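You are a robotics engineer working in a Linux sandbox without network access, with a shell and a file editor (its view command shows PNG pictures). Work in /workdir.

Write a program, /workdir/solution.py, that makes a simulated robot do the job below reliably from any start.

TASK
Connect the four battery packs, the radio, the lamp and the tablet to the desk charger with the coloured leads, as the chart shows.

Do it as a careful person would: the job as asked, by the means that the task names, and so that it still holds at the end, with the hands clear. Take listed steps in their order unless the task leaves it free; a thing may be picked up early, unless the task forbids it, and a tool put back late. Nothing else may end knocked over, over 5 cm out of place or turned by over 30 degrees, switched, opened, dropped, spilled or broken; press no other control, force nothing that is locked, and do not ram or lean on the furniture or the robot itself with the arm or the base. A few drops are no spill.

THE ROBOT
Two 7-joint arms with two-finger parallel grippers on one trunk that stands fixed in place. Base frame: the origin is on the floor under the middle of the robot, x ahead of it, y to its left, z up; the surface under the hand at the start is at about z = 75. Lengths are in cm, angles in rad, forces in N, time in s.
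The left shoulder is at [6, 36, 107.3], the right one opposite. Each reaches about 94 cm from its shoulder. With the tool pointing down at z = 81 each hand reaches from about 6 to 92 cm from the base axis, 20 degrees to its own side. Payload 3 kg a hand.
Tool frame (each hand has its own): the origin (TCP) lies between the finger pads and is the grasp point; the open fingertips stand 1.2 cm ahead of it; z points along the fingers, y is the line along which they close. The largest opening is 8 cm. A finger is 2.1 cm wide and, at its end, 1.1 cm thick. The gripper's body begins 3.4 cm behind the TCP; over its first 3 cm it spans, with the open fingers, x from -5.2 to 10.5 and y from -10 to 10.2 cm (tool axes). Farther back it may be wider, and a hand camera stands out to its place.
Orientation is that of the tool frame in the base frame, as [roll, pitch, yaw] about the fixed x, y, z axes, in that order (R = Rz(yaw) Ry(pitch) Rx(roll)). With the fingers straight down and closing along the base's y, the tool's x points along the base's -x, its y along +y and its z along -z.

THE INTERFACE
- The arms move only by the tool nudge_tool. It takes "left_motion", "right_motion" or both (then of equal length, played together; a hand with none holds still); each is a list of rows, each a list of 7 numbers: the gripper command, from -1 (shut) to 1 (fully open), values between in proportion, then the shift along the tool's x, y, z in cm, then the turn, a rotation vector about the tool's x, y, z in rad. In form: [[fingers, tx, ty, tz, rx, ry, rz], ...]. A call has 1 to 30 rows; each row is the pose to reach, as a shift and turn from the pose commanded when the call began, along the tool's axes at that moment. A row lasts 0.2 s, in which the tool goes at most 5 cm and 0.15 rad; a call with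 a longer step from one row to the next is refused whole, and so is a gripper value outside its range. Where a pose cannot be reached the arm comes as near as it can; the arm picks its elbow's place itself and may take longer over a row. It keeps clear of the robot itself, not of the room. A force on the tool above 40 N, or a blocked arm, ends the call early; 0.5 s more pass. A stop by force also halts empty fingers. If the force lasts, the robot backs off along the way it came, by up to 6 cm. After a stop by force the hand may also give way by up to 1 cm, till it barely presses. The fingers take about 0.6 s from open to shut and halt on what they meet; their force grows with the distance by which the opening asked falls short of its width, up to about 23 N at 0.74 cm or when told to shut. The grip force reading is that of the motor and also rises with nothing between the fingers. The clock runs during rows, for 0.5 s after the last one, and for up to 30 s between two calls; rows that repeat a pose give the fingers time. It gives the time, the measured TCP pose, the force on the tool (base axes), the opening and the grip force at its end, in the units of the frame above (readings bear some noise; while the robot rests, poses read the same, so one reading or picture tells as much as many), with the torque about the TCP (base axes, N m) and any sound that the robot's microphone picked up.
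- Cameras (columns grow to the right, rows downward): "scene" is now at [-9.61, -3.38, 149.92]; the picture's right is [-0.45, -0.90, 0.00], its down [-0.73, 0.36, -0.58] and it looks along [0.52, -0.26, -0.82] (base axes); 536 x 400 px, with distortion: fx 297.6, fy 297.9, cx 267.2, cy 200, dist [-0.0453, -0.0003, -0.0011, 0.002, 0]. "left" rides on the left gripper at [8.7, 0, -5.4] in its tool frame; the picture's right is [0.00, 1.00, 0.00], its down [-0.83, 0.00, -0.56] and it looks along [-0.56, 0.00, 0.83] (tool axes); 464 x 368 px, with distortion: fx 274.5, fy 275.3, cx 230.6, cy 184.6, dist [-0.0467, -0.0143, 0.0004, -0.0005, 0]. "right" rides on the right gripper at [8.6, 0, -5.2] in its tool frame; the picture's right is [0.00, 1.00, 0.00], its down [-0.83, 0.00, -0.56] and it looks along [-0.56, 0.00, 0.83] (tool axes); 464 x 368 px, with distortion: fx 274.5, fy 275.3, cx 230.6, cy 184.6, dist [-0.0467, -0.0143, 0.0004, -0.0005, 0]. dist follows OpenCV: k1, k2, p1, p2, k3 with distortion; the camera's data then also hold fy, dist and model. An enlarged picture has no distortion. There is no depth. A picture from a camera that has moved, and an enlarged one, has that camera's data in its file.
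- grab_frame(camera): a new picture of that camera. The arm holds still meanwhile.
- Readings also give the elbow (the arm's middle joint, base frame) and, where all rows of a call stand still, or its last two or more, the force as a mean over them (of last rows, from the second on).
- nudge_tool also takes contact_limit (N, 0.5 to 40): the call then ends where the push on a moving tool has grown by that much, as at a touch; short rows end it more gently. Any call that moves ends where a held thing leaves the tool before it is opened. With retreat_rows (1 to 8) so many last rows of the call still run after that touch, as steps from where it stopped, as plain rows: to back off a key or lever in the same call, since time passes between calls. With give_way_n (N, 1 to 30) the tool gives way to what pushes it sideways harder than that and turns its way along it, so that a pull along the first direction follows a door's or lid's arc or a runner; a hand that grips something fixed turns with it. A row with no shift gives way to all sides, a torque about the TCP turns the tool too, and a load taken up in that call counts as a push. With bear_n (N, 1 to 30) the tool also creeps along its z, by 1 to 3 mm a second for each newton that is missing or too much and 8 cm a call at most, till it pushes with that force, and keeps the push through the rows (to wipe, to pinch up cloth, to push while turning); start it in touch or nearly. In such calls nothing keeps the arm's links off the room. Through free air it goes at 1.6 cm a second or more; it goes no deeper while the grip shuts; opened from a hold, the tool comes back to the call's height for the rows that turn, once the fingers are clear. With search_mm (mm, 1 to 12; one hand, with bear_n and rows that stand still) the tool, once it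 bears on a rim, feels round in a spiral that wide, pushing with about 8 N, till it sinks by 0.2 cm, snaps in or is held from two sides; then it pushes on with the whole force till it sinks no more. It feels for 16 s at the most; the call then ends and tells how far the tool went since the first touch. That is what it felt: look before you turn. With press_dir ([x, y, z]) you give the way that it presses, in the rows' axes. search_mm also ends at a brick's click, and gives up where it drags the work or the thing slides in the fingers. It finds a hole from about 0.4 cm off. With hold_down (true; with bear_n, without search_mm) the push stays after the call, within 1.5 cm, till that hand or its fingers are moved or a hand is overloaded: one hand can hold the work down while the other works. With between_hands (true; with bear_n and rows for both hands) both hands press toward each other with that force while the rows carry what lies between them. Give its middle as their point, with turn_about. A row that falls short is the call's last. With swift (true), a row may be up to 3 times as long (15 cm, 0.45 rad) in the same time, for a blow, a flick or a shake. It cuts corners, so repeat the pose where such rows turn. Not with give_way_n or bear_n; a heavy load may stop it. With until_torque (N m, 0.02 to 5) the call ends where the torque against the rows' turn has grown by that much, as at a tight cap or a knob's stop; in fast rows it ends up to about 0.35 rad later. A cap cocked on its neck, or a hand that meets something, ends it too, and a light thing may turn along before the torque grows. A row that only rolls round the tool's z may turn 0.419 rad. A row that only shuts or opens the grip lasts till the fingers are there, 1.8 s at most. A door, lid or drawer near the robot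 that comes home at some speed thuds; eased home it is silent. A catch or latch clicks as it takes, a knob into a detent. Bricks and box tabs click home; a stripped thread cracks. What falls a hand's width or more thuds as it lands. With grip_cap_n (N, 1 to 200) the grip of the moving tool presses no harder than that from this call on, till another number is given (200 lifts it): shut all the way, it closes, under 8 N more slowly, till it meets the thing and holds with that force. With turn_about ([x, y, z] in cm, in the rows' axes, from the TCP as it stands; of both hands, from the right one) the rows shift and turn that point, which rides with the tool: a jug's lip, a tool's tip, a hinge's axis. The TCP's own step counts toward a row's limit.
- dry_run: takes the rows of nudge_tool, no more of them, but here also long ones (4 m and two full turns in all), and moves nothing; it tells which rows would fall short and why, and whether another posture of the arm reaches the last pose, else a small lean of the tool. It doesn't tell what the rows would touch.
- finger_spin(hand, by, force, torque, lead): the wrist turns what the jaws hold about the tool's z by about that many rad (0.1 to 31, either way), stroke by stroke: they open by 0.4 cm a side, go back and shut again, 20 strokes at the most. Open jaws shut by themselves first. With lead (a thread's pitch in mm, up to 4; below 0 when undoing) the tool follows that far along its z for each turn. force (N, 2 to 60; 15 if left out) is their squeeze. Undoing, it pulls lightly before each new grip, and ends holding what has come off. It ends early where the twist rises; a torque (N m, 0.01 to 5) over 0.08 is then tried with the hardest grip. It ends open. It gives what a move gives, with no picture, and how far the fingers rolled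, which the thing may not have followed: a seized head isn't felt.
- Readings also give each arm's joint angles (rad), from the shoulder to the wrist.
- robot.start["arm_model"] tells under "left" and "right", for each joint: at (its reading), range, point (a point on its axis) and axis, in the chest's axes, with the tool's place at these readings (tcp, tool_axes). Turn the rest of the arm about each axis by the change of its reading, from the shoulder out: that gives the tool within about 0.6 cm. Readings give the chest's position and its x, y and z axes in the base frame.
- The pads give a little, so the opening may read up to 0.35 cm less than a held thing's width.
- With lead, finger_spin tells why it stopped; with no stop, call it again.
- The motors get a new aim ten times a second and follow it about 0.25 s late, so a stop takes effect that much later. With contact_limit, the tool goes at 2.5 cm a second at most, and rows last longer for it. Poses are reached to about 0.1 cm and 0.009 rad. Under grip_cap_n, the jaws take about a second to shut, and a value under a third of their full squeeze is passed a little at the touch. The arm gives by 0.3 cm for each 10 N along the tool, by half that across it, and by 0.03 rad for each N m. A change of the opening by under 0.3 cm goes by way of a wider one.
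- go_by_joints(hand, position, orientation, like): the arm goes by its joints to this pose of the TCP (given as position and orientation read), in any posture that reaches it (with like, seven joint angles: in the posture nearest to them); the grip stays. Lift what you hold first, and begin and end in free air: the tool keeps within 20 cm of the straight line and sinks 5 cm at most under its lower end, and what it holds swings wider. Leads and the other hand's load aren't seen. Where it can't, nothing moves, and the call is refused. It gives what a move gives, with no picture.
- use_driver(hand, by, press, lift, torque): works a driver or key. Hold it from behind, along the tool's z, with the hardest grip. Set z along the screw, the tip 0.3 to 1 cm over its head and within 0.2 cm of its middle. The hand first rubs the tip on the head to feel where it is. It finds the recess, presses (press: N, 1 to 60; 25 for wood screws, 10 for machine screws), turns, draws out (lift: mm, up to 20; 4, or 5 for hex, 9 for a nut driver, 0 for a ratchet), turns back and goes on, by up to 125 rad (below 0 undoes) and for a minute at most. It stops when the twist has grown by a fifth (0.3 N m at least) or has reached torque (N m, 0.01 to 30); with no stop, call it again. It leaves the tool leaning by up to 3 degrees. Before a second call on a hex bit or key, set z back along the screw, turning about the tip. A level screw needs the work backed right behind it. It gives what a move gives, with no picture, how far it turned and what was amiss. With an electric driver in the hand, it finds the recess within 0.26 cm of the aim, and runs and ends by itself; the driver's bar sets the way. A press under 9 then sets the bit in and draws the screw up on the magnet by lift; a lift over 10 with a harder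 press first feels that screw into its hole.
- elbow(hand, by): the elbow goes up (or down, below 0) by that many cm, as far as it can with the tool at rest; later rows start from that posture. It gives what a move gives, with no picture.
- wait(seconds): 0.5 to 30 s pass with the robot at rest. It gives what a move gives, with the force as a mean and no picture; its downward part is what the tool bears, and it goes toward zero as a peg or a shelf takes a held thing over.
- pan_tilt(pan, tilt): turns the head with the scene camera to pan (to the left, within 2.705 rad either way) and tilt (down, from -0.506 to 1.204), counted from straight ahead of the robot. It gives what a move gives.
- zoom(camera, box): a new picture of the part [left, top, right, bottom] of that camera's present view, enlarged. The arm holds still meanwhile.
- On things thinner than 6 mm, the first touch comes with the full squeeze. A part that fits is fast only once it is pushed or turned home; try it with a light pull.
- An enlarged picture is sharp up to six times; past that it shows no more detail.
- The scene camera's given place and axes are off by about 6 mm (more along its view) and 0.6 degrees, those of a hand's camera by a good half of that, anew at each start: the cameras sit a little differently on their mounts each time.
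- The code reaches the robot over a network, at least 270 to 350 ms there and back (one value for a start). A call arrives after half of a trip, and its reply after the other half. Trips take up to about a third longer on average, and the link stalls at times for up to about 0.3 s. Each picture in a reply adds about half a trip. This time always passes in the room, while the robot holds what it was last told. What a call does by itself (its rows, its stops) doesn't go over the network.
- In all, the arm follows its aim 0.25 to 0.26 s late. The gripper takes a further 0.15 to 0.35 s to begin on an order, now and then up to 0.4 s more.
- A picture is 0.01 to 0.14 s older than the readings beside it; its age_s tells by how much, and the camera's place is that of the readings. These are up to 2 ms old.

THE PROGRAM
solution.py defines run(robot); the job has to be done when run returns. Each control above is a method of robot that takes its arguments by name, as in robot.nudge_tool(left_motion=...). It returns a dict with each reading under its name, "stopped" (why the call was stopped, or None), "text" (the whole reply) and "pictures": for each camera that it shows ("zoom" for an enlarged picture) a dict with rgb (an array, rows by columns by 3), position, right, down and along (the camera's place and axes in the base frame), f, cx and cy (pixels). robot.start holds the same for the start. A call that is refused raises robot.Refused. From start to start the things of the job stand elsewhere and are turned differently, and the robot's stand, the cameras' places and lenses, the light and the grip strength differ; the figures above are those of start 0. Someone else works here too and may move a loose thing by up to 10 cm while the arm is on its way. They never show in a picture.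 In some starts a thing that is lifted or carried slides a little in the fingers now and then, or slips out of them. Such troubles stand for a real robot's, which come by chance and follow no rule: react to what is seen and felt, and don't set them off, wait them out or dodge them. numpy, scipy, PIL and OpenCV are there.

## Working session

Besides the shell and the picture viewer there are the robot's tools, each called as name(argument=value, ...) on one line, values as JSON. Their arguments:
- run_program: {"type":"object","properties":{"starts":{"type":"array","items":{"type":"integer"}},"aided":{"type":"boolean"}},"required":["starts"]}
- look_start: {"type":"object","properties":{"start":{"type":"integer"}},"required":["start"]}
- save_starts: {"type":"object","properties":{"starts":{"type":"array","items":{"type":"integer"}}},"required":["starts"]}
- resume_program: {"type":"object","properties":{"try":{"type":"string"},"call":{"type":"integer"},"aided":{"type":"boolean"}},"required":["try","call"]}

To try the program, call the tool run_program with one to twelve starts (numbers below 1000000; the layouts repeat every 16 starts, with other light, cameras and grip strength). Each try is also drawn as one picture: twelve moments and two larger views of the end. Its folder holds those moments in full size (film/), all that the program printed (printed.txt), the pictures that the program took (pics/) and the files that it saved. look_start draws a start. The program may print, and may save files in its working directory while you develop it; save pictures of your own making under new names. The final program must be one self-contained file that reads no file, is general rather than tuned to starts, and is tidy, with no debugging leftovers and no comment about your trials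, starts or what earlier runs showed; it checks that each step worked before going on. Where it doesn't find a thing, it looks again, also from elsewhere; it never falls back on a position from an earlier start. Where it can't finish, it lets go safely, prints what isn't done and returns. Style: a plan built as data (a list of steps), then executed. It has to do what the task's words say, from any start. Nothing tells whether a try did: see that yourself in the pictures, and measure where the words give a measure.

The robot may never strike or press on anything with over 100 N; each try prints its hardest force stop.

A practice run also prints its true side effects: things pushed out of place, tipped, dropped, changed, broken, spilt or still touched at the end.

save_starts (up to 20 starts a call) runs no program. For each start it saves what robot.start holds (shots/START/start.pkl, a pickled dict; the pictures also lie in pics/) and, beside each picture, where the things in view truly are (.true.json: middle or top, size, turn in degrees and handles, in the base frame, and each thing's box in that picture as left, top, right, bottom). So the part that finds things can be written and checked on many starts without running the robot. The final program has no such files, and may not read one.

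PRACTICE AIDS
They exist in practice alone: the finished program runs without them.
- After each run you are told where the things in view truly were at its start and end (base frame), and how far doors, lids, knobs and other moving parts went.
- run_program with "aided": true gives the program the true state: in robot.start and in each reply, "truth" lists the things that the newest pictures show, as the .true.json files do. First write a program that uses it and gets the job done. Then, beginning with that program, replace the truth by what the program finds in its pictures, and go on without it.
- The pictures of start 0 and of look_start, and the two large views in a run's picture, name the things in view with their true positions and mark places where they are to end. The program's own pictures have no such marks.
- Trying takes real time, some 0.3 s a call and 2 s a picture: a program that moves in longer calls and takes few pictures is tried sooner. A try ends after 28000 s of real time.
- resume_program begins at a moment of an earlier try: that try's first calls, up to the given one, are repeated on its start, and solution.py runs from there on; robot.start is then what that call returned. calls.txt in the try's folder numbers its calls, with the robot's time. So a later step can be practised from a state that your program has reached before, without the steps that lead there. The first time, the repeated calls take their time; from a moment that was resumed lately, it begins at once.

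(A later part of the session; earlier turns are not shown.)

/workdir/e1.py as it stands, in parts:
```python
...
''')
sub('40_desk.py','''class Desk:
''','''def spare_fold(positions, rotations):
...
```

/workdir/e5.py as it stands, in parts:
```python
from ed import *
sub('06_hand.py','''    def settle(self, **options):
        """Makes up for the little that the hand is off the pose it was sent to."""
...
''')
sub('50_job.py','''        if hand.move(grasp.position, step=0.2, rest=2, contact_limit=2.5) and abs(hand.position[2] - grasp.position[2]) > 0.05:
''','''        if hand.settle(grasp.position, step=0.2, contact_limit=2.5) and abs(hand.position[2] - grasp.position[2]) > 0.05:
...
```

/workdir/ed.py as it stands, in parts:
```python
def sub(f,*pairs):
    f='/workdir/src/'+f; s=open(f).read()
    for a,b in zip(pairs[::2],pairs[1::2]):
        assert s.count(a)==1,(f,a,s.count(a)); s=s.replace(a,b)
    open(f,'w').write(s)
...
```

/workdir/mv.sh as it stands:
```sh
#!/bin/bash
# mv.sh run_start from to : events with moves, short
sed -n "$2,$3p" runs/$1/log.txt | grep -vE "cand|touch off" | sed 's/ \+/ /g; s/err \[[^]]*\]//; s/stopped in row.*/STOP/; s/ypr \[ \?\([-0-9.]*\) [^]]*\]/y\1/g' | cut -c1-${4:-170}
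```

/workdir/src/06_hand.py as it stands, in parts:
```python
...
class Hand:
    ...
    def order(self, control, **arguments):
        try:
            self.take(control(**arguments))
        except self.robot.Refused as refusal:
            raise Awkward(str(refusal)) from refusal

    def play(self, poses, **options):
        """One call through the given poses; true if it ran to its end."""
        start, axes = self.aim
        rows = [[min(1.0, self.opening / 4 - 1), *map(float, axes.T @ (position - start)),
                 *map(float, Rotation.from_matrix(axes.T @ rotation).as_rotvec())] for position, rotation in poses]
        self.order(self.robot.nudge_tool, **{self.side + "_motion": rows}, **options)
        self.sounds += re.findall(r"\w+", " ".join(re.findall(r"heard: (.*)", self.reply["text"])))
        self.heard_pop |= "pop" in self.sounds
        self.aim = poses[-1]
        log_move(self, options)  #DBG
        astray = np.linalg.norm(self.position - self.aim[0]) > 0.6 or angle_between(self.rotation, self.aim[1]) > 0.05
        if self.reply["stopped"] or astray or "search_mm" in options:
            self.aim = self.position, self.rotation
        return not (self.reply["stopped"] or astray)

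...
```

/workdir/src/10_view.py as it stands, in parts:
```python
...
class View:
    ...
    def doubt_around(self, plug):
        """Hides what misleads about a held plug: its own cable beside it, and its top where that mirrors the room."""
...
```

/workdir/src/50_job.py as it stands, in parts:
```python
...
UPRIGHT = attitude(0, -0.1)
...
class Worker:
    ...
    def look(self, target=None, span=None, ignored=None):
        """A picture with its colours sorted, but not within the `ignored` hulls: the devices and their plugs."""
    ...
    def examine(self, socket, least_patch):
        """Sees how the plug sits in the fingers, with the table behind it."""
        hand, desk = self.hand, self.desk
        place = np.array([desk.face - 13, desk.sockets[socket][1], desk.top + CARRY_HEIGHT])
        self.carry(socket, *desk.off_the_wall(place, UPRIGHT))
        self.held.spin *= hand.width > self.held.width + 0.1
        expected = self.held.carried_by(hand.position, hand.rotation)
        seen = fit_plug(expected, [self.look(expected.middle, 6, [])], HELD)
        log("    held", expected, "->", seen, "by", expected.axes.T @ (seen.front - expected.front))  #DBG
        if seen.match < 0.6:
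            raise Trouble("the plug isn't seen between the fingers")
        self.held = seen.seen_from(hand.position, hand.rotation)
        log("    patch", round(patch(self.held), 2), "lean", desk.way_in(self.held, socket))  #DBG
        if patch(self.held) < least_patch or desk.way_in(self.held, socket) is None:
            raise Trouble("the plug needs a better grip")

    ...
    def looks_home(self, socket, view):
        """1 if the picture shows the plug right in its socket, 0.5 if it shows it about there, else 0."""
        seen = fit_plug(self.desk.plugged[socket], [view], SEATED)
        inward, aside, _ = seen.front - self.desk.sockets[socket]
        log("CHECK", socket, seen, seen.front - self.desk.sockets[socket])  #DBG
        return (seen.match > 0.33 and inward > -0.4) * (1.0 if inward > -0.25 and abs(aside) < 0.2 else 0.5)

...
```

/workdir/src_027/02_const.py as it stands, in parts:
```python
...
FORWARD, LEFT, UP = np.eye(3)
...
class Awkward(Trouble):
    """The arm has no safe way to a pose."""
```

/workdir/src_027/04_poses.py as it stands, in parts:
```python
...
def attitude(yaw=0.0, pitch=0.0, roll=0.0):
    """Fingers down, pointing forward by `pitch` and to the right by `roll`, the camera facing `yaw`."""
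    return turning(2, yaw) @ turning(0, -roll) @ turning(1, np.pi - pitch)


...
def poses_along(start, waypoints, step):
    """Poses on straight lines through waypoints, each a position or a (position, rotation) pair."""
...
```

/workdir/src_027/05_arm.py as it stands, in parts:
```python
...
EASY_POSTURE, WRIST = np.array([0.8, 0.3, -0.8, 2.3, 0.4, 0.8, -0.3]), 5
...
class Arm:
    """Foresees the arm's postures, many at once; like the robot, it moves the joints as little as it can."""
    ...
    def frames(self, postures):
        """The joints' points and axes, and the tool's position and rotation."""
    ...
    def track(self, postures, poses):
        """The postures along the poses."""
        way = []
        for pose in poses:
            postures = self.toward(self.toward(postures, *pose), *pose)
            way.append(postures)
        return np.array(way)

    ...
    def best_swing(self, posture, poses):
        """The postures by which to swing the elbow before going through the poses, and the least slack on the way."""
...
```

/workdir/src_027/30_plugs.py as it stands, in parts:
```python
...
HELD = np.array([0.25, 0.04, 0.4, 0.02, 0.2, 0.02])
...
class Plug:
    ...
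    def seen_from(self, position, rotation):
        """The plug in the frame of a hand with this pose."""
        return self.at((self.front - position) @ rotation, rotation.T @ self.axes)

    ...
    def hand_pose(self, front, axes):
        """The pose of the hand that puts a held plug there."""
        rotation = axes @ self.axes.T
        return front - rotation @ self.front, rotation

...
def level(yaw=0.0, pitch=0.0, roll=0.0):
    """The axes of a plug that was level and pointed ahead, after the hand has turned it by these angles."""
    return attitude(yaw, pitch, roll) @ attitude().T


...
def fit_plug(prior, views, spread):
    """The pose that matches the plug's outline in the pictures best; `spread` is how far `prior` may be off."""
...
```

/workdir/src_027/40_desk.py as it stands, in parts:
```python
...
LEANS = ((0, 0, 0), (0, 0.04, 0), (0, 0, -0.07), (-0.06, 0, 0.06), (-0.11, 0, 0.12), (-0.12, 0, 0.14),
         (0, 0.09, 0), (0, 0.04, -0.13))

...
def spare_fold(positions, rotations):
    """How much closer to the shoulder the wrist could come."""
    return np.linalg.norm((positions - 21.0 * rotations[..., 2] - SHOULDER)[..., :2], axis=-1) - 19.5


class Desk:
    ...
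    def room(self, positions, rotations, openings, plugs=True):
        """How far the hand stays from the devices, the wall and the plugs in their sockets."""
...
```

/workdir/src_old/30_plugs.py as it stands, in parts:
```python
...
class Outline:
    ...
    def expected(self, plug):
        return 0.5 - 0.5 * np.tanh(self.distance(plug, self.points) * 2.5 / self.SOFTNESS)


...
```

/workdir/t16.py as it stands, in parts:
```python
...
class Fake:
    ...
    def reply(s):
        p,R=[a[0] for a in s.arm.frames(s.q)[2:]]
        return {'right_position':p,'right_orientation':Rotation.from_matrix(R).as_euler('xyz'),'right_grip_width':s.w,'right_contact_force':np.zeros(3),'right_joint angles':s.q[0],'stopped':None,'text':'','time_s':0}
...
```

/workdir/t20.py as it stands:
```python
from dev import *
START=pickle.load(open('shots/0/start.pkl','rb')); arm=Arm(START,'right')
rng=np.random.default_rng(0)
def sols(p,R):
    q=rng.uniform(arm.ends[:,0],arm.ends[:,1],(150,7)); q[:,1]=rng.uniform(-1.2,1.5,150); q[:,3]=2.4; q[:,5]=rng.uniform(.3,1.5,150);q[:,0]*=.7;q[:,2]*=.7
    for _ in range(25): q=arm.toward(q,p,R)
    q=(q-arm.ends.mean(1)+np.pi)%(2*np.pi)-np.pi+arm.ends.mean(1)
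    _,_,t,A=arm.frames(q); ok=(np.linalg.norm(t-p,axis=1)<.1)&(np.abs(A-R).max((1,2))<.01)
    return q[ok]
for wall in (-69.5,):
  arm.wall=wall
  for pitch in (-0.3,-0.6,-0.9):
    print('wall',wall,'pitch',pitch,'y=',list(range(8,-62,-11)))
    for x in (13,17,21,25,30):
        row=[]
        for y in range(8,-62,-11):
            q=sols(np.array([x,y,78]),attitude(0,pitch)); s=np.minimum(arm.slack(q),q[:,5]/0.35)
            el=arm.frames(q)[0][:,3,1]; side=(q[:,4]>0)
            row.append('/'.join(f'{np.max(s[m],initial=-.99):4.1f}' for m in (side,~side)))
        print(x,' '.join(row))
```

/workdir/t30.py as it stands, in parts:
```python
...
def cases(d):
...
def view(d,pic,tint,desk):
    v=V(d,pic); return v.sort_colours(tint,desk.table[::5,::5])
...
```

```bash
cd /workdir && cat > t31.py <<'E'
from t30 import *
for d in ('028_start159','027_start134','027_start141','027_start161'):
  cs,tint,desk=cases(d)
  for pic,p,by,after in cs:
    if p.colour!='green' or p.kind!='small' or pic>135: continue
    v=view(d,pic,tint,desk); s=fit_plug(p,[v.doubt_around(p)],HELD)
    pad=np.mean([v.hidden[0].mean(0),v.hidden[1].mean(0)],0)
    for q in (s,):
        h=q.seen_from(pad,UPRIGHT); r=[]
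        for lean in LEANS[4:6]+((-0.12,0.04,0.14),(-0.12,0.08,0.14),(-0.08,0.04,0.16),(-0.14,0.04,0.1)):
            pos,rot=h.hand_pose(desk.sockets['tablet'],level(*lean))
            b=desk.blocks; desk.blocks=b[:-1]; r1=desk.room(pos,rot,h.width,False); desk.blocks=b[-1:]; r2=desk.room(pos,rot,h.width,False); desk.blocks=b
            r.append((round(float(r1),2),round(float(r2),2)))
        print(d[9:],pic,h.front,r,after[0][:30])
E
python t31.py
```

```text
159 95 [-1.177 -0.008  2.064] [(0.21, 0.24), (0.24, 0.39), (0.31, 0.4), (0.33, 0.4), (0.38, 0.33), (0.21, 0.23)] TROUBLE the plug needs a bette
159 98 [-1.247  0.003  2.019] [(0.27, 0.21), (0.22, 0.35), (0.35, 0.36), (0.37, 0.37), (0.42, 0.29), (0.27, 0.2)] TROUBLE the plug needs a bette
159 101 [-1.23  -0.007  1.848] [(0.23, 0.21), (0.24, 0.35), (0.26, 0.36), (0.27, 0.37), (0.33, 0.26), (0.22, 0.21)] TROUBLE the plug needs a bette
159 104 [-1.109  0.005  2.093] [(0.23, 0.23), (0.24, 0.38), (0.27, 0.39), (0.3, 0.39), (0.35, 0.31), (0.23, 0.22)] TROUBLE the plug needs a bette
159 117 [-1.253  0.007  2.079] [(0.31, 0.23), (0.25, 0.38), (0.38, 0.39), (0.41, 0.39), (0.46, 0.31), (0.31, 0.23)] TROUBLE the plug needs a bette
159 120 [-1.168  0.009  1.999] [(0.28, 0.22), (0.26, 0.36), (0.29, 0.37), (0.31, 0.38), (0.36, 0.27), (0.25, 0.22)] TROUBLE the plug needs a bette
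159 123 [-1.143  0.007  1.985] [(0.24, 0.21), (0.22, 0.36), (0.25, 0.37), (0.27, 0.37), (0.32, 0.28), (0.21, 0.21)] TROUBLE the plug needs a bette
159 126 [-1.223 -0.001  2.109] [(0.28, 0.24), (0.29, 0.39), (0.38, 0.4), (0.4, 0.41), (0.46, 0.31), (0.28, 0.24)] TROUBLE the plug needs a bette
159 129 [-1.286  0.008  1.958] [(0.3, 0.2), (0.22, 0.35), (0.35, 0.35), (0.37, 0.36), (0.43, 0.27), (0.3, 0.2)] TROUBLE the plug needs a bette
159 132 [-1.201 -0.014  1.997] [(0.13, 0.18), (0.14, 0.32), (0.29, 0.33), (0.32, 0.34), (0.37, 0.26), (0.13, 0.16)] TROUBLE the plug needs a bette
134 81 [-0.307  0.002  1.597] [(-0.67, 0.1), (-0.73, 0.24), (-0.66, 0.26), (-0.63, 0.27), (-0.59, 0.23), (-0.7, 0.07)] TROUBLE the plug needs a bette
134 84 [-1.075  0.001  2.095] [(0.32, 0.24), (0.3, 0.38), (0.33, 0.39), (0.35, 0.39), (0.4, 0.24), (0.29, 0.25)]     pushed ['snap'] [-0.08  0.
141 105 [-0.983  0.016  2.428] [(0.43, 0.26), (0.4, 0.41), (0.45, 0.42), (0.49, 0.43), (0.52, 0.28), (0.41, 0.27)] TROUBLE the plug needs a bette
141 108 [-1.163  0.016  2.232] [(0.49, 0.21), (0.47, 0.36), (0.5, 0.37), (0.53, 0.35), (0.58, 0.19), (0.46, 0.23)]     pushed ['snap'] [ 0.04 -0.
161 119 [-2.271  0.006  1.124] [(-1.41, -0.05), (-1.52, 0.07), (-1.52, 0.09), (-1.48, 0.11), (-1.37, 0.17), (-1.55, -0.12)] TROUBLE the plug needs a bette
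161 124 [-1.135  0.001  2.016] [(0.26, 0.21), (0.24, 0.36), (0.26, 0.36), (0.29, 0.37), (0.34, 0.26), (0.23, 0.22)]     pushed [] [-0.2   0.1  -0.
```

```bash
cd /workdir && python - <<'E'
from ed import *
sub('40_desk.py','''(0, 0.09, 0), (0, 0.04, -0.13))''','''(0, 0.09, 0), (0, 0.04, -0.13), (-0.12, 0.04, 0.14), (-0.1, 0.07, 0.15))''')
sub('50_job.py','''[self.look(expected.middle, 6, [])], HELD)''','''[self.look(expected.middle, 6, []).doubt_around(expected)], HELD)''',
'''        return (seen.match > 0.33 and inward > -0.4) * (1.0 if inward > -0.25 and abs(aside) < 0.2 else 0.5)''',
'''        if seen.match > 0.33 and inward > -0.25 and abs(aside) < 0.2:
            return 1.0
        return 0.5 * (seen.match > 0.15 and inward > -0.4)''')
sub('06_hand.py','''            raise Awkward(str(refusal)) from refusal
''','''            raise Awkward(str(refusal)) from refusal
        self.sounds += re.findall(r"\\w+", " ".join(re.findall(r"heard: (.*)", self.reply["text"])))
        self.heard_pop |= "pop" in self.sounds
''','''        self.sounds += re.findall(r"\\w+", " ".join(re.findall(r"heard: (.*)", self.reply["text"])))
        self.heard_pop |= "pop" in self.sounds
        self.aim = poses[-1]''','''        self.aim = poses[-1]''')
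E
grep -n "MAKE WAY" runs/028_start177/log.txt | head; n=$(grep -n "MAKE WAY" runs/028_start177/log.txt | head -1 | cut -d: -f1); ./mv.sh 028_start177 $n $((n+95)) 175
```

```text
410:MAKE WAY pack 4 8.6
505:MAKE WAY pack 4 3.7
1005:MAKE WAY tablet 2.2
MAKE WAY pack 4 8.6
STEP slide_back pack 4 yellow misses 0
 359s reach [47.49 -0.48 91.67] [-0. -0. -0.25]  F [0.0, -0.5, 0.9] w 8.0 q [1.2, 0.4, -0.6, 2.1, 0.4, 1.0, 0.4] 
 PIC 31 look
 found {'port 3': yellow round [56.23 9.2 75.48] y-0.14 m0.94, 'pack 4': yellow round [46.3 -0.99 75.48] y-0.39 m0.96}
 grasp yellow round [46.3 -0.99 75.48] y-0.39 m0.96 ([0.0, 0.2, 0.0, 1.85, 0.0, 1.2, 0.0], 0.0)
 swing 2 1.33 [44.59 -0.28 80.94]
 362s reach [47.49 -0.49 91.69] [-0. -0. -0.25]  F [-0.1, 0.3, 0.3] w 2.31 q [1.2, 0.4, -0.6, 2.1, 0.4, 1.0, 0.4] 
 363s reach [47.49 -0.58 91.71] [-0. -0. -0.25]  F [-0.4, -0.2, -0.2] w 2.31 q [1.4, 0.4, -0.8, 2.0, 0.5, 1.1, 0.3] 
 365s reach [47.46 -0.58 91.65] [-0. -0. -0.25]  F [0.5, -0.1, 0.0] w 2.31 q [1.6, 0.6, -1.1, 2.0, 0.7, 1.2, 0.2] 
 367s reach [44.56 -0.28 80.9 ] [-0.39 0. 0.2 ]  F [0.0, 0.1, -0.4] w 2.31 q [1.9, 0.8, -1.0, 2.3, 1.0, 0.5, 0.6] 
 PIC 32 look
 second look yellow round [46.3 -0.99 75.46] y-0.39 m0.92 yellow round [46.29 -0.98 75.42] y-0.39 m0.93
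 grasp yellow round [46.3 -0.99 75.46] y-0.39 m0.92 ([0.0, 0.2, 0.0, 1.85, 0.0, 1.2, 0.0], 0.0)
 370s close_on [44.61 -0.33 77.96] [-0.39 0. 0.2 ]  F [-0.1, 0.0, -0.4] w 2.31 q [1.8, 0.8, -0.9, 2.2, 1.0, 0.5, 0.6] 
 373s settle [44.59 -0.29 76.41] [-0.39 0. 0.2 ]  F [0.0, 0.8, 0.4] w 2.31 q [1.8, 0.9, -0.9, 2.2, 1.1, 0.5, 0.5] 
 375s close_on [44.57 -0.28 76.4 ] [-0.39 0. 0.2 ]  F [0.0, -0.6, -0.2] w 0.96 q [1.8, 0.9, -0.9, 2.2, 1.1, 0.5, 0.5] 
 377s pick [44.57 -0.27 78.16] [-0.39 0. 0.2 ]  F [0.2, -0.3, 0.6] w 0.96 q [1.8, 0.8, -0.9, 2.2, 1.0, 0.5, 0.6] 
 spot [36.43 -0.58 74.95] from [45.19 -0.53 75.47]
 swing 1 1.02 [35.73 -0.58 78.15]
 378s reach [44.57 -0.27 78.18] [-0.39 0. 0.2 ]  F [1.0, 0.0, 0.2] w 0.96 q [1.8, 0.8, -0.9, 2.2, 1.0, 0.5, 0.6] 
 380s reach [44.59 -0.29 78.19] [-0.39 0.01 0.2 ]  F [-0.4, 0.1, 0.5] w 0.96 q [1.9, 1.0, -1.0, 2.2, 1.2, 0.6, 0.5] 
 384s reach [35.7 -0.6 78.19] [ 0. -0. 0.21]  F [0.9, -1.1, 0.0] w 0.96 q [2.1, 0.8, -1.0, 2.4, 1.3, 0.5, 0.1] 
 386s lower [35.71 -0.56 76.43] [ 0. -0. 0.21]  F [0.1, 0.5, 0.1] w 0.96 q [2.1, 0.8, -0.9, 2.4, 1.4, 0.4, 0.0] 
 389s let_go [35.71 -0.55 76.43] [ 0. -0. 0.21]  F [1.1, 0.1, -0.7] w 1.88 q [2.1, 0.8, -0.9, 2.4, 1.4, 0.4, 0.0] 
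 390s let_go [35.71 -0.56 78.57] [ 0. -0. 0.21]  F [-0.6, -0.4, 1.3] w 1.88 q [2.1, 0.8, -1.0, 2.4, 1.3, 0.4, 0.1] 
STEP deliver port 1 black misses 0
 392s look_down [35.71 -0.57 82.92] [ 0. -0. 0.21]  F [1.1, 0.0, 0.2] w 1.88 q [2.3, 0.7, -1.2, 2.5, 1.2, 0.5, 0.2] 
 396s reach [35.76 -0.6 82.99] [ 0. 0. -0.1]  F [0.0, -0.2, -0.1] w 7.97 q [2.1, 0.7, -1.2, 2.4, 1.0, 0.8, 0.1] 
 399s reach [ 51.49 -11.98 91.73] [-0. 0. -0.25]  F [-0.3, -0.4, -0.4] w 7.97 q [1.6, 0.6, -1.3, 2.1, 0.8, 1.2, -0.1] 
 PIC 33 look
 found {'port 1': black round [ 52.77 -11.65 75.56] y0.3 m0.85, 'pack 2': black round [51.2 -7.3 75.57] y0.15 m0.80}
 grasp black round [ 52.77 -11.65 75.56] y0.3 m0.85 ([0.0, 0.35, 0.0, 1.85, 0.0, 1.2, 0.0], 0.0)
 swing 1 1.09 [ 51. -12.2 81.04]
 402s reach [ 51.48 -11.97 91.73] [-0. 0. -0.25]  F [-0.4, 0.6, 0.2] w 2.39 q [1.6, 0.6, -1.3, 2.1, 0.8, 1.2, -0.1] 
 403s reach [ 51.49 -12.02 91.62] [-0. 0. -0.25]  F [-0.4, 0.2, 0.3] w 2.39 q [1.7, 0.8, -1.3, 2.1, 0.8, 1.3, -0.1] 
 406s reach [ 50.93 -12.21 81.05] [ 0.3 -0. 0.35]  F [-0.2, -0.5, 0.2] w 2.39 q [1.7, 0.8, -1.0, 2.4, 1.7, 0.4, -0.9] 
 PIC 34 look
 second look black round [ 52.75 -11.6 75.48] y0.31 m0.84 black round [ 52.76 -11.6 75.45] y0.31 m0.83
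 grasp black round [ 52.75 -11.6 75.48] y0.31 m0.84 ([0.0, 0.35, 0.0, 1.85, 0.0, 1.2, 0.0], 0.08)
 409s close_on [ 50.93 -12.17 78. ] [ 0.31 -0. 0.35]  F [0.7, -1.0, 0.4] w 2.39 q [1.6, 0.9, -0.9, 2.3, 1.8, 0.4, -1.0] 
 412s settle [ 51. -12.16 76.58] [ 0.31 -0. 0.35]  F [0.7, -0.2, 0.9] w 2.39 q [1.6, 0.9, -0.9, 2.3, 1.8, 0.4, -1.1] 
 414s close_on [ 51. -12.16 76.58] [ 0.31 -0. 0.35]  F [-0.8, 0.2, 0.5] w 1.0 q [1.6, 0.9, -0.9, 2.3, 1.8, 0.4, -1.1] 
 416s pick [ 49.84 -12.17 78.32] [ 0.31 -0. 0.35]  F [-0.3, 0.4, -0.1] w 1.0 q [1.7, 0.8, -0.9, 2.3, 1.8, 0.4, -1.0] 
 grasp black round [51.2 -7.3 75.58] y0.15 m0.00 ([0.0, 0.35, 0.0, 1.85, 0.0, 1.2, 0.0], 0.0)
 422s reach [ 43.5 -12.22 83.02] [-0. 0. -0.1]  F [-0.6, 0.1, -1.0] w 1.0 q [1.9, 0.7, -1.2, 2.4, 1.1, 0.9, -0.2] 
 424s reach [ 43.55 -14.52 83. ] [-0. 0. -0.1]  F [-0.4, -0.2, 0.5] w 1.0 q [1.9, 0.7, -1.2, 2.5, 1.1, 0.8, -0.2] 
 PIC 35 look
 held black round [ 44.72 -14.52 81.21] y-0. m0.00 -> black round [ 44.68 -14.52 81.13] y-0. m0.91 by [-0. 0. -0.09]
 patch 0.98 lean 0
 swing 1 1.09 [ 49.81 -14.49 80.64]
 426s reach [ 43.55 -14.52 83. ] [-0. 0. -0.1]  F [0.8, 0.1, -0.5] w 1.0 q [1.9, 0.7, -1.2, 2.5, 1.1, 0.8, -0.2] 
 427s reach [ 43.42 -14.47 82.94] [-0. 0. -0.1]  F [0.5, 0.2, -0.1] w 1.0 q [1.9, 0.8, -1.3, 2.5, 1.1, 0.9, -0.3] 
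 429s reach [ 49.86 -14.55 80.65] [0. 0. 0.37]  F [-0.7, -0.5, -0.3] w 1.0 q [1.8, 1.0, -1.1, 2.4, 1.7, 0.5, -0.6] 
 432s push_in [ 52.82 -14.48 79.64] [ 0. -0. 0.36]  F [0.8, 0.6, 0.0] w 1.0 q [1.7, 1.0, -1.1, 2.3, 1.7, 0.5, -0.6] 
 433s settle [ 52.81 -14.48 79.64] [ 0. -0. 0.36]  F [0.4, -0.8, 0.0] w 1.0 q [1.7, 1.0, -1.1, 2.3, 1.7, 0.5, -0.6] 
 438s push_in [ 54.6 -14.47 79.62] [-0. -0. 0.35]  F [-0.8, -0.6, 0.8] w 1.0 q [1.7, 1.0, -1.1, 2.3, 1.6, 0.5, -0.6] STOP
 pushed ['snap'] [-0.02 0.02 -0.09]
DONE port 1
 440s let_go [ 54.61 -14.48 79.63] [-0. 0. 0.36]  F [0.4, 0.5, 0.3] w 1.38 q [1.7, 1.0, -1.1, 2.3, 1.6, 0.5, -0.6] 
 442s let_go [ 53.84 -14.46 81.73] [-0. 0. 0.36]  F [-0.2, 0.5, -0.4] w 1.38 q [1.7, 1.0, -1.1, 2.3, 1.6, 0.5, -0.5] 
 443s look_down [ 53.85 -14.47 82.97] [-0. 0. 0.36]  F [0.1, 0.1, -0.2] w 1.38 q [1.8, 0.9, -1.1, 2.3, 1.5, 0.5, -0.5] 
 446s reach [ 43.42 -14.47 82.83] [-0. 0. -0.09]  F [-0.3, -0.4, 0.3] w 7.99 q [1.9, 0.8, -1.3, 2.5, 1.1, 0.9, -0.3] 
 449s reach [43.34 -7.11 97.61] [ 0. 0. -0.24]  F [-0.1, -0.5, -0.5] w 7.99 q [2.1, 0.7, -1.6, 2.2, 0.8, 1.4, 0.0] 
 PIC 36 look
 found {'port 2': blue round [ 51.41 -20.3 75.48] y-0.12 m0.92, 'pack 1': blue round [ 51.6 -24.35 75.48] y-0.11 m0.92}
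 found {}
 found {'port 4': red round [ 35.75 -20.62 75.48] y-0.21 m0.91, 'pack 3': red round [ 36.15 -15.95 75.47] y-0.56 m0.91}
 found {'port 3': yellow round [56.19 9.15 75.48] y-0.12 m0.89, 'pack 4': yellow round [39.16 -5.35 75.5 ] y-0.8 m0.93}
 found {}
 found {'port C': green flat [ 41.5 -27.64 75.39] y0.02 m0.93}
MAKE WAY pack 4 3.7
```

```bash
cd /workdir && ./mv.sh 028_start177 1005 1100 165 | grep -vE "PIC|second look" | head -80
```

```text
MAKE WAY tablet 2.2
STEP slide_back tablet green misses 0
 1083s reach [ 41.66 -41.55 91.7 ] [ 0. 0. -0.24]  F [0.5, -0.4, -0.4] w 7.98 q [-1.4, -0.7, 1.4, 2.6, 0.7, 1.1, -0.7] 
 found {'port C': green flat [ 41.61 -27.5 75.41] y0.13 m0.91, 'tablet': green small [ 40.56 -41.86 75.41] y-0.33 m0.96}
 grasp green small [ 40.56 -41.86 75.41] y-0.33 m0.96 ([0.0, 0.0, 0.0, 1.85, 0.45, 1.2, 0.0], 0.96)
 1088s reach [ 38.83 -41.3 81.09] [-0.32 -0. 0.01]  F [0.4, 0.1, -0.2] w 2.45 q [-1.7, -0.5, 1.8, 2.8, 1.3, 0.5, -0.7] 
 grasp green small [ 40.56 -41.87 75.4 ] y-0.33 m0.93 ([0.0, 0.0, 0.0, 1.85, 0.45, 1.2, 0.0], 0.96)
 1091s close_on [ 38.9 -41.27 78.15] [-0.32 -0. 0.01]  F [-0.2, -0.2, 0.7] w 2.45 q [-1.9, -0.6, 2.1, 2.8, 1.4, 0.5, -0.8] 
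 1094s settle [ 38.75 -41.19 76.76] [-0.33 -0. -0. ]  F [0.1, 0.0, -0.4] w 2.45 q [-1.9, -0.6, 2.1, 2.7, 1.5, 0.5, -0.9] 
 1095s settle [ 38.81 -41.31 76.66] [-0.33 -0. -0. ]  F [-0.2, -0.5, 0.5] w 2.45 q [-1.9, -0.6, 2.1, 2.7, 1.5, 0.5, -0.9] 
 1102s close_on [ 38.83 -41.32 76.68] [-0.33 -0. -0. ]  F [0.3, 0.2, 1.2] w 1.26 q [-1.9, -0.6, 2.1, 2.7, 1.5, 0.5, -0.9] 
 1104s pick [ 38.79 -41.35 78.38] [-0.33 -0. -0. ]  F [-0.7, 0.0, -0.4] w 1.25 q [-1.9, -0.6, 2.0, 2.8, 1.4, 0.5, -0.8] 
FREE
 1107s reach [ 38.9 -41.31 82.89] [-0. 0. -0.1]  F [0.3, 0.7, -0.4] w 1.29 q [-1.6, -0.5, 1.7, 2.8, 1.0, 0.6, -0.8] 
 1110s reach [ 42.87 -41.35 82.83] [-0. 0. -0.1]  F [0.6, 0.7, -0.4] w 1.3 q [-1.8, -0.5, 1.8, 2.7, 0.9, 0.7, -0.8] 
 1114s reach [ 42.95 -41.41 88.99] [0. 0. 0.12]  F [0.9, 1.0, -0.2] w 0.21 q [-1.3, -0.5, 1.3, 2.8, 1.0, 0.6, -0.9] STOP
 1117s free_lead [ 42.68 -41.23 82.86] [-0.01 -0. -0.1 ]  F [-1.2, 0.7, -0.2] w 0.21 q [-1.8, -0.5, 1.8, 2.7, 0.9, 0.6, -0.8] 
 spot [ 36.93 -45.08 74.95] from [ 39.47 -41.49 75.41]
 1121s reach [ 38.14 -43.81 79.39] [-0. -0. -0.01]  F [1.1, 0.1, -0.9] w 0.19 q [-2.0, -0.4, 2.1, 2.8, 1.2, 0.4, -1.1] STOP
TROUBLE the plug slipped out
 1124s lower [ 38.22 -43.77 77.25] [-0. -0. -0.01]  F [2.3, -0.2, 0.4] w 0.19 q [-2.1, -0.5, 2.2, 2.7, 1.4, 0.4, -1.2] STOP
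 1126s let_go [ 38.08 -43.84 77.25] [-0. -0. -0.01]  F [-0.2, 0.2, 0.3] w 2.08 q [-2.1, -0.5, 2.2, 2.7, 1.4, 0.4, -1.2] 
 1128s let_go [ 38.13 -43.79 79.43] [-0. -0. -0.01]  F [-0.5, 0.8, -0.3] w 2.08 q [-2.0, -0.4, 2.0, 2.8, 1.2, 0.4, -1.1] 
STEP slide_back tablet green misses 0
 1129s look_down [ 38.12 -43.86 82.99] [-0. -0. -0.01]  F [-0.5, -0.5, 0.4] w 2.08 q [-1.6, -0.4, 1.7, 2.9, 1.0, 0.5, -0.9] 
 1132s reach [ 41.14 -43.77 91.69] [-0. -0. -0.26]  F [-0.4, 0.0, -0.6] w 7.98 q [-1.5, -0.6, 1.4, 2.6, 0.6, 1.1, -0.7] 
 found {'port C': green flat [ 38.04 -31.31 75.38] y0.28 m0.88, 'tablet': green small [ 35.25 -32.69 75.45] y0.8 m0.87}
 swing 0 0.87 [ 36.72 -33.52 91.68]
 1136s reach [ 36.66 -33.61 91.7 ] [-0. -0. -0.26]  F [0.2, 0.3, -0.2] w 7.98 q [-1.1, -0.8, 1.2, 2.8, 0.8, 1.2, -0.5] 
 found {'port C': green flat [ 38.08 -31.33 75.4 ] y0.28 m0.93, 'tablet': green small [ 35.34 -32.82 75.4 ] y0.8 m0.86}
 grasp green small [ 35.34 -32.82 75.4 ] y0.8 m0.86 ([0.0, 0.0, 0.0, 1.85, 0.45, 1.2, 0.0], 1.07)
 swing 2 0.37 [ 34.06 -34.15 81.2 ]
 1140s reach [ 36.66 -33.62 91.7 ] [-0. -0. -0.26]  F [0.0, 0.1, -0.1] w 2.5 q [-1.1, -0.8, 1.2, 2.8, 0.8, 1.2, -0.5] 
 1142s reach [ 36.68 -33.52 91.67] [-0. 0. -0.25]  F [0.4, 0.3, 1.0] w 2.5 q [-1.1, -1.0, 1.3, 2.7, 0.9, 1.3, -0.6] 
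 1143s reach [ 36.77 -33.49 91.68] [-0. 0. -0.25]  F [1.0, 0.1, 0.1] w 2.5 q [-1.2, -1.2, 1.4, 2.7, 1.0, 1.5, -0.7] 
 1146s reach [ 34.05 -34.21 81.17] [ 0.8 0. -0. ]  F [0.1, 0.4, 0.5] w 2.5 q [-1.1, -1.0, 1.7, 2.9, 1.6, 1.0, -1.7] 
 grasp green small [ 35.29 -32.72 75.7 ] y0.82 m0.78 ([0.0, 0.0, 0.0, 1.85, 0.45, 1.2, 0.0], 1.06)
 1149s close_on [ 34.05 -34.06 78.18] [ 0.82 0. -0. ]  F [-0.1, -0.1, 0.6] w 2.5 q [-1.2, -1.0, 1.9, 2.9, 1.7, 1.0, -1.8] 
 1152s settle [ 34.02 -34.09 76.72] [ 0.82 0. -0. ]  F [-0.5, -0.4, 0.6] w 2.5 q [-1.3, -1.0, 1.9, 2.9, 1.8, 1.0, -1.8] 
 1154s close_on [ 34.02 -34.09 76.72] [ 0.82 0. -0. ]  F [0.1, -0.1, -0.8] w 0.76 q [-1.3, -1.0, 1.9, 2.9, 1.8, 1.0, -1.8] 
TOPPLE
 1156s topple [ 34.02 -34.09 76.72] [ 0.82 0. -0. ]  F [0.7, -0.1, -0.2] w 2.28 q [-1.3, -1.0, 1.9, 2.9, 1.8, 1.0, -1.8] 
 1159s topple [ 32.25 -32.48 77.03] [ 0.82 0. -0. ]  F [0.0, -0.5, 0.1] w 2.28 q [-1.2, -1.0, 1.9, 2.9, 1.8, 0.9, -1.7] 
TROUBLE the plug stands on its side
STEP slide_back tablet green misses 1
 1161s look_down [ 32.26 -32.51 82.98] [ 0.82 0. -0. ]  F [-0.2, 0.5, -0.1] w 2.28 q [-0.9, -1.0, 1.6, 3.0, 1.5, 1.0, -1.6] 
 swing 0 0.11 [ 34. -32.48 82.95]
UNWIND
 1164s unwind [ 34.02 -32.49 92.98] [ 0.82 0. -0. ]  F [-1.1, -0.1, -1.1] w 2.28 q [-0.8, -1.2, 1.2, 3.0, 1.1, 1.2, -1.5] 
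 1166s unwind [ 41.43 -32.44 92.97] [-0. -0. -0.1]  F [-0.3, 0.4, 0.6] w 2.28 q [-1.1, -0.9, 1.3, 2.7, 1.0, 1.2, -0.6] 
 swing 0 0.93 [ 36.82 -33.65 91.68]
 1169s reach [ 36.8 -33.68 91.75] [-0. -0. -0.25]  F [-0.3, -0.4, 0.5] w 8.01 q [-1.1, -0.9, 1.3, 2.8, 0.9, 1.2, -0.6] 
 found {'port C': green flat [ 35.95 -29.02 75.41] y0.5 m0.96, 'tablet': green small [ 34.12 -31.37 75.41] y0.86 m0.94}
 grasp green small [ 34.12 -31.37 75.41] y0.86 m0.94 ([0.0, 0.0, 0.0, 1.85, 0.45, 1.2, 0.3], 2.26)
 swing 1 0.12 [ 32.68 -32.57 81.2 ]
 swing 0 0.57 [ 34. -32.57 82.95]
 1173s reach [ 33.95 -32.49 82.95] [ 0. -0. -0.1]  F [0.3, -0.2, 0.6] w 2.52 q [-1.1, -0.8, 1.6, 2.9, 1.3, 0.9, -0.7] 
 swing 0 -0.01 [ 32.68 -32.57 81.2 ]
TROUBLE the arm can't get there clear of the wall and of itself
 swing 2 0.53 [ 30.61 -36.66 97.68]
 1175s reach [ 33.95 -32.49 82.95] [ 0. -0. -0.1]  F [0.4, 0.4, -1.1] w 8.0 q [-1.1, -0.8, 1.6, 2.9, 1.3, 0.9, -0.7] 
 1176s reach [ 34.04 -32.54 82.94] [ 0. -0. -0.1]  F [0.6, 0.5, 0.1] w 8.0 q [-1.1, -0.9, 1.6, 2.9, 1.3, 1.0, -0.8] 
 1178s reach [ 34. -32.55 82.94] [-0. 0. -0.1]  F [0.2, 0.1, -0.6] w 8.0 q [-1.1, -1.4, 1.7, 2.9, 1.5, 1.4, -0.8] 
 1181s reach [ 30.62 -36.75 97.71] [-0. 0. -0.25]  F [-0.1, -0.1, 0.9] w 8.0 q [-1.1, -1.4, 1.1, 2.8, 0.9, 1.7, -0.9] 
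 grasp green cable [ 36.25 -28.16 75.15] y0.88 m0.00 ([0.0, 0.3, 0.0, 1.4, 0.0, 1.2, 0.3], 5.39)
 grasp green cable [ 31.02 -35.18 75.15] y0.79 m0.00 ([0.0, 0.0, 0.0, 1.4, 0.0, 1.2, 0.0], 1.95)
 grasp green cable [ 29.11 -33. 75.15] y0.4 m0.00 ([0.0, 0.0, 0.0, 1.4, 0.0, 1.2, 0.0], 1.81)
 grasp green cable [ 28.08 -33.46 75.15] y0.37 m0.00 ([0.0, 0.0, 0.0, 1.4, 0.0, 1.2, 0.0], 3.13)
 grasp green cable [ 27.57 -33.71 75.15] y0.34 m0.00 ([0.0, 0.0, 0.0, 1.4, 0.0, 1.2, 0.0], 2.86)
 grasp green cable [ 28.28 -37.83 75.15] y0.71 m0.00 ([0.0, 0.0, 0.0, 1.4, 0.0, 1.2, 0.0], 2.86)
```

```bash
cd /workdir && cat t27.py | head -20; ls shots | head -30 | tr '\n' ' '; cat > t36.py <<'E'
from dev import *
start=pickle.load(open('shots/1/start.pkl','rb')); arm=Arm(start,'right'); arm.wall=-64.5
print(arm.ends.T)
fam={'easy':EASY_POSTURE,'mirror':np.array([-1.1,-0.9,1.3,2.7,1.0,1.2,-0.6])}
for x,y in ((32.7,-32.6),(29,-36),(32,-45),(30,-22),(36,-36)):
  print('at',x,y)
  for pitch in (-0.3,-0.15,0,0.2,0.35):
    row=[]
    for yaw in (-1.2,-0.8,-0.4,0,0.4,0.8,1.2):
        pose=(np.array([x,y,76.7]),attitude(yaw,pitch)); r=[]
        for q in fam.values():
            s=[p[0] for p in arm.frames(q[None])[2:]]
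            up=(np.array([max(x,34),y,83]),UPRIGHT)
            q1=arm.track(q[None],poses_along(s,[up],3.))[-1,0]
            r.append(arm.best_swing(q1,poses_along(up,[(pose[0]+6.3*UP,pose[1]),pose],3.))[1])
        row.append('%5.1f/%4.1f(%2.0f)'%(*r,spare_fold(*pose)))
    print('  %5.2f'%pitch,' '.join(row))
E
python t36.py
```

```text
exec(open('t20.py').read().split('for wall')[0])
mount,sock=pickle.load(open('runs/025_start139/desk.pkl','rb')); desk=Desk(sock); arm.wall=desk.wall
print(arm.ends.T)
p=np.array([34.78,-28.24,76.56]);R=attitude(0.24,0.35)
q=sols(p,R); s=arm.slack(q); o=np.argsort(q[:,0]); 
for i in o[::max(1,len(o)//25)]: print(q[i].round(1),s[i].round(2))
q0=np.array([2.1, 1.0, -1.8, 2.7, 1.0, 1.4, -0.5])
st=[x[0] for x in arm.frames(q0[None])[2:]]
clear=(np.array([st[0][0],st[0][1],st[0][2]]),st[1])
goal=[(np.r_[p[:2],st[0][2]],R),p+4.5*UP,p,(np.array([34.8,-28.24,83]),UPRIGHT)]
poses=poses_along(clear,goal,3.0)
row=arm.swings(q0); w=arm.track(row,poses); sl=arm.slack(w)
for i in range(0,len(row),2): print(row[i].round(1),arm.slack(row[i]).round(2),sl[:,i].round(1))
0 1 10 11 112 12 13 14 15 16 2 3 32 4 48 5 6 64 7 8 80 9 96 [[-2.862 -1.728 -2.862  0.105 -2.862  0.    -3.648]
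 [ 2.862  1.728  2.862  3.037  2.862  3.124  2.077]]
at 32.7 -32.6
  -0.30   0.4/ 0.5(10)   0.4/ 0.6(12)   0.5/ 0.7(13)   0.3/ 0.8(14)   0.5/ 0.7(13)   0.4/ 0.6(13)   0.1/ 0.7(11)
  -0.15   0.2/ 0.3( 8)   0.3/ 0.4( 9)   0.4/ 0.5(10)   0.3/ 0.5(11)   0.2/ 0.5(10)  -0.0/ 0.5(10)  -0.3/ 0.4( 9)
   0.00   0.0/ 0.1( 7)  -0.0/ 0.1( 7)  -0.1/ 0.1( 7)  -0.2/ 0.1( 7)  -0.6/ 0.1( 7)  -0.6/ 0.0( 7)  -0.6/ 0.0( 7)
   0.20  -0.2/-0.1( 7)  -0.3/-0.3( 5)  -1.2/-0.4( 4)  -0.6/-0.3( 3)  -0.3/-0.2( 3)  -0.2/-0.3( 4)  -0.3/-0.1( 6)
   0.35  -0.3/-0.2( 7)  -0.4/-0.5( 4)  -1.6/-0.3( 2)  -0.2/-0.2( 0)  -0.2/-0.2( 1)  -0.2/-0.2( 2)  -0.2/-0.2( 5)
at 29 -36
  -0.30  -0.2/-0.1( 6)   0.0/ 0.1( 8)  -0.2/ 0.5( 9)  -0.1/ 0.5(10)  -0.1/ 0.4( 9)  -0.4/ 0.2( 8)  -0.8/-0.2( 6)
  -0.15  -0.5/-0.5( 5)  -0.4/-0.3( 6)  -0.4/-0.2( 6)  -0.7/-0.2( 7)  -0.7/-0.1( 6)  -1.0/-0.3( 6)  -1.2/-0.5( 5)
   0.00  -0.8/-0.7( 4)  -0.8/-0.7( 3)  -1.2/-0.7( 3)  -1.2/-0.7( 3)  -1.2/-0.7( 3)  -1.2/-0.8( 3)  -1.2/-0.8( 4)
   0.20  -1.0/-0.9( 2)  -1.1/-1.1( 1)  -0.9/-0.9(-0)  -0.8/-0.8(-1)  -0.8/-0.8(-0)  -1.0/-1.0( 1)  -0.9/-0.8( 2)
   0.35  -1.2/-1.1( 2)  -0.9/-1.1(-1)  -0.6/-0.7(-3)  -0.6/-0.6(-4)  -0.7/-0.7(-3)  -0.8/-0.8(-1)  -0.9/-0.9( 2)
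at 32 -45
  -0.30   0.3/ 0.7(12)   0.3/ 0.7(14)   0.3/ 0.9(14)   0.4/ 1.0(14)   0.2/ 0.9(13)   0.2/ 0.7(11)  -0.3/ 0.3( 9)
  -0.15   0.3/ 0.5(10)   0.1/ 0.6(11)   0.1/ 0.6(11)   0.1/ 0.7(11)  -0.4/ 0.6(10)  -0.2/ 0.5( 9)  -0.4/ 0.3( 8)
   0.00  -0.1/ 0.2( 8)  -0.5/ 0.2( 8)  -0.5/ 0.2( 8)  -0.5/ 0.1( 8)  -0.5/ 0.2( 8)  -0.5/ 0.2( 8)  -0.5/ 0.2( 8)
   0.20  -1.1/-0.2( 6)  -1.3/-0.2( 4)  -0.5/-0.2( 4)  -0.3/-0.2( 4)  -0.2/-0.1( 5)  -0.2/ 0.1( 7)  -0.1/ 0.3( 8)
   0.35  -1.3/-0.4( 4)  -1.4/-0.1( 2)  -0.3/-0.1( 1)  -0.3/-0.1( 1)  -0.1/-0.1( 3)  -0.1/-0.0( 6)   0.0/ 0.3( 9)
at 30 -22
  -0.30   0.3/ 0.3( 8)   0.5/ 0.6(10)   0.3/ 0.9(12)   0.5/ 1.1(14)   0.5/ 1.1(14)   0.5/ 1.1(14)   0.4/ 0.8(13)
  -0.15   0.2/ 0.3( 8)   0.3/ 0.5( 9)   0.4/ 0.6(10)   0.1/ 0.7(11)   0.1/ 0.7(11)   0.1/ 0.6(11)  -0.2/ 0.7(11)
   0.00   0.2/ 0.3( 8)   0.1/ 0.3( 8)   0.1/ 0.3( 8)   0.0/ 0.3( 8)  -0.4/ 0.3( 8)  -0.4/ 0.2( 8)  -0.4/ 0.2( 8)
   0.20   0.2/ 0.4( 9)  -0.0/ 0.1( 8)  -0.2/-0.1( 6)  -1.3/-0.2( 5)  -0.4/-0.1( 4)  -0.2/-0.1( 4)  -0.1/-0.1( 5)
   0.35   0.3/ 0.5(10)  -0.1/ 0.0( 7)  -0.4/-0.3( 5)  -1.4/-0.1( 2)  -0.4/-0.3( 1)  -0.3/-0.2( 1)   0.0/ 0.0( 3)
at 36 -36
  -0.30   0.4/ 0.9(13)   0.4/ 0.9(15)   0.5/ 1.0(16)   0.7/ 1.2(17)   0.4/ 0.9(16)   0.3/ 0.9(15)   0.1/ 0.9(13)
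  -0.15   0.2/ 0.8(12)   0.3/ 0.9(13)   0.3/ 0.9(13)   0.5/ 1.0(14)   0.3/ 0.9(13)   0.1/ 0.9(13)  -0.2/ 0.8(12)
   0.00   0.5/ 0.7(10)   0.4/ 0.7(10)   0.2/ 0.7(10)  -0.1/ 0.6(10)  -0.1/ 0.6(10)  -0.1/ 0.6(10)  -0.1/ 0.7(10)
   0.20   0.3/ 0.5( 9)  -0.2/ 0.3( 8)  -1.0/ 0.2( 7)  -0.3/ 0.2( 6)  -0.1/ 0.3( 7)  -0.1/ 0.4( 8)   0.0/ 0.5( 9)
   0.35   0.1/ 0.3( 9)  -1.2/ 0.1( 6)  -1.0/ 0.2( 4)  -1.0/ 0.2( 3)   0.0/ 0.2( 4)   0.1/ 0.2( 6)   0.2/ 0.5( 9)
```

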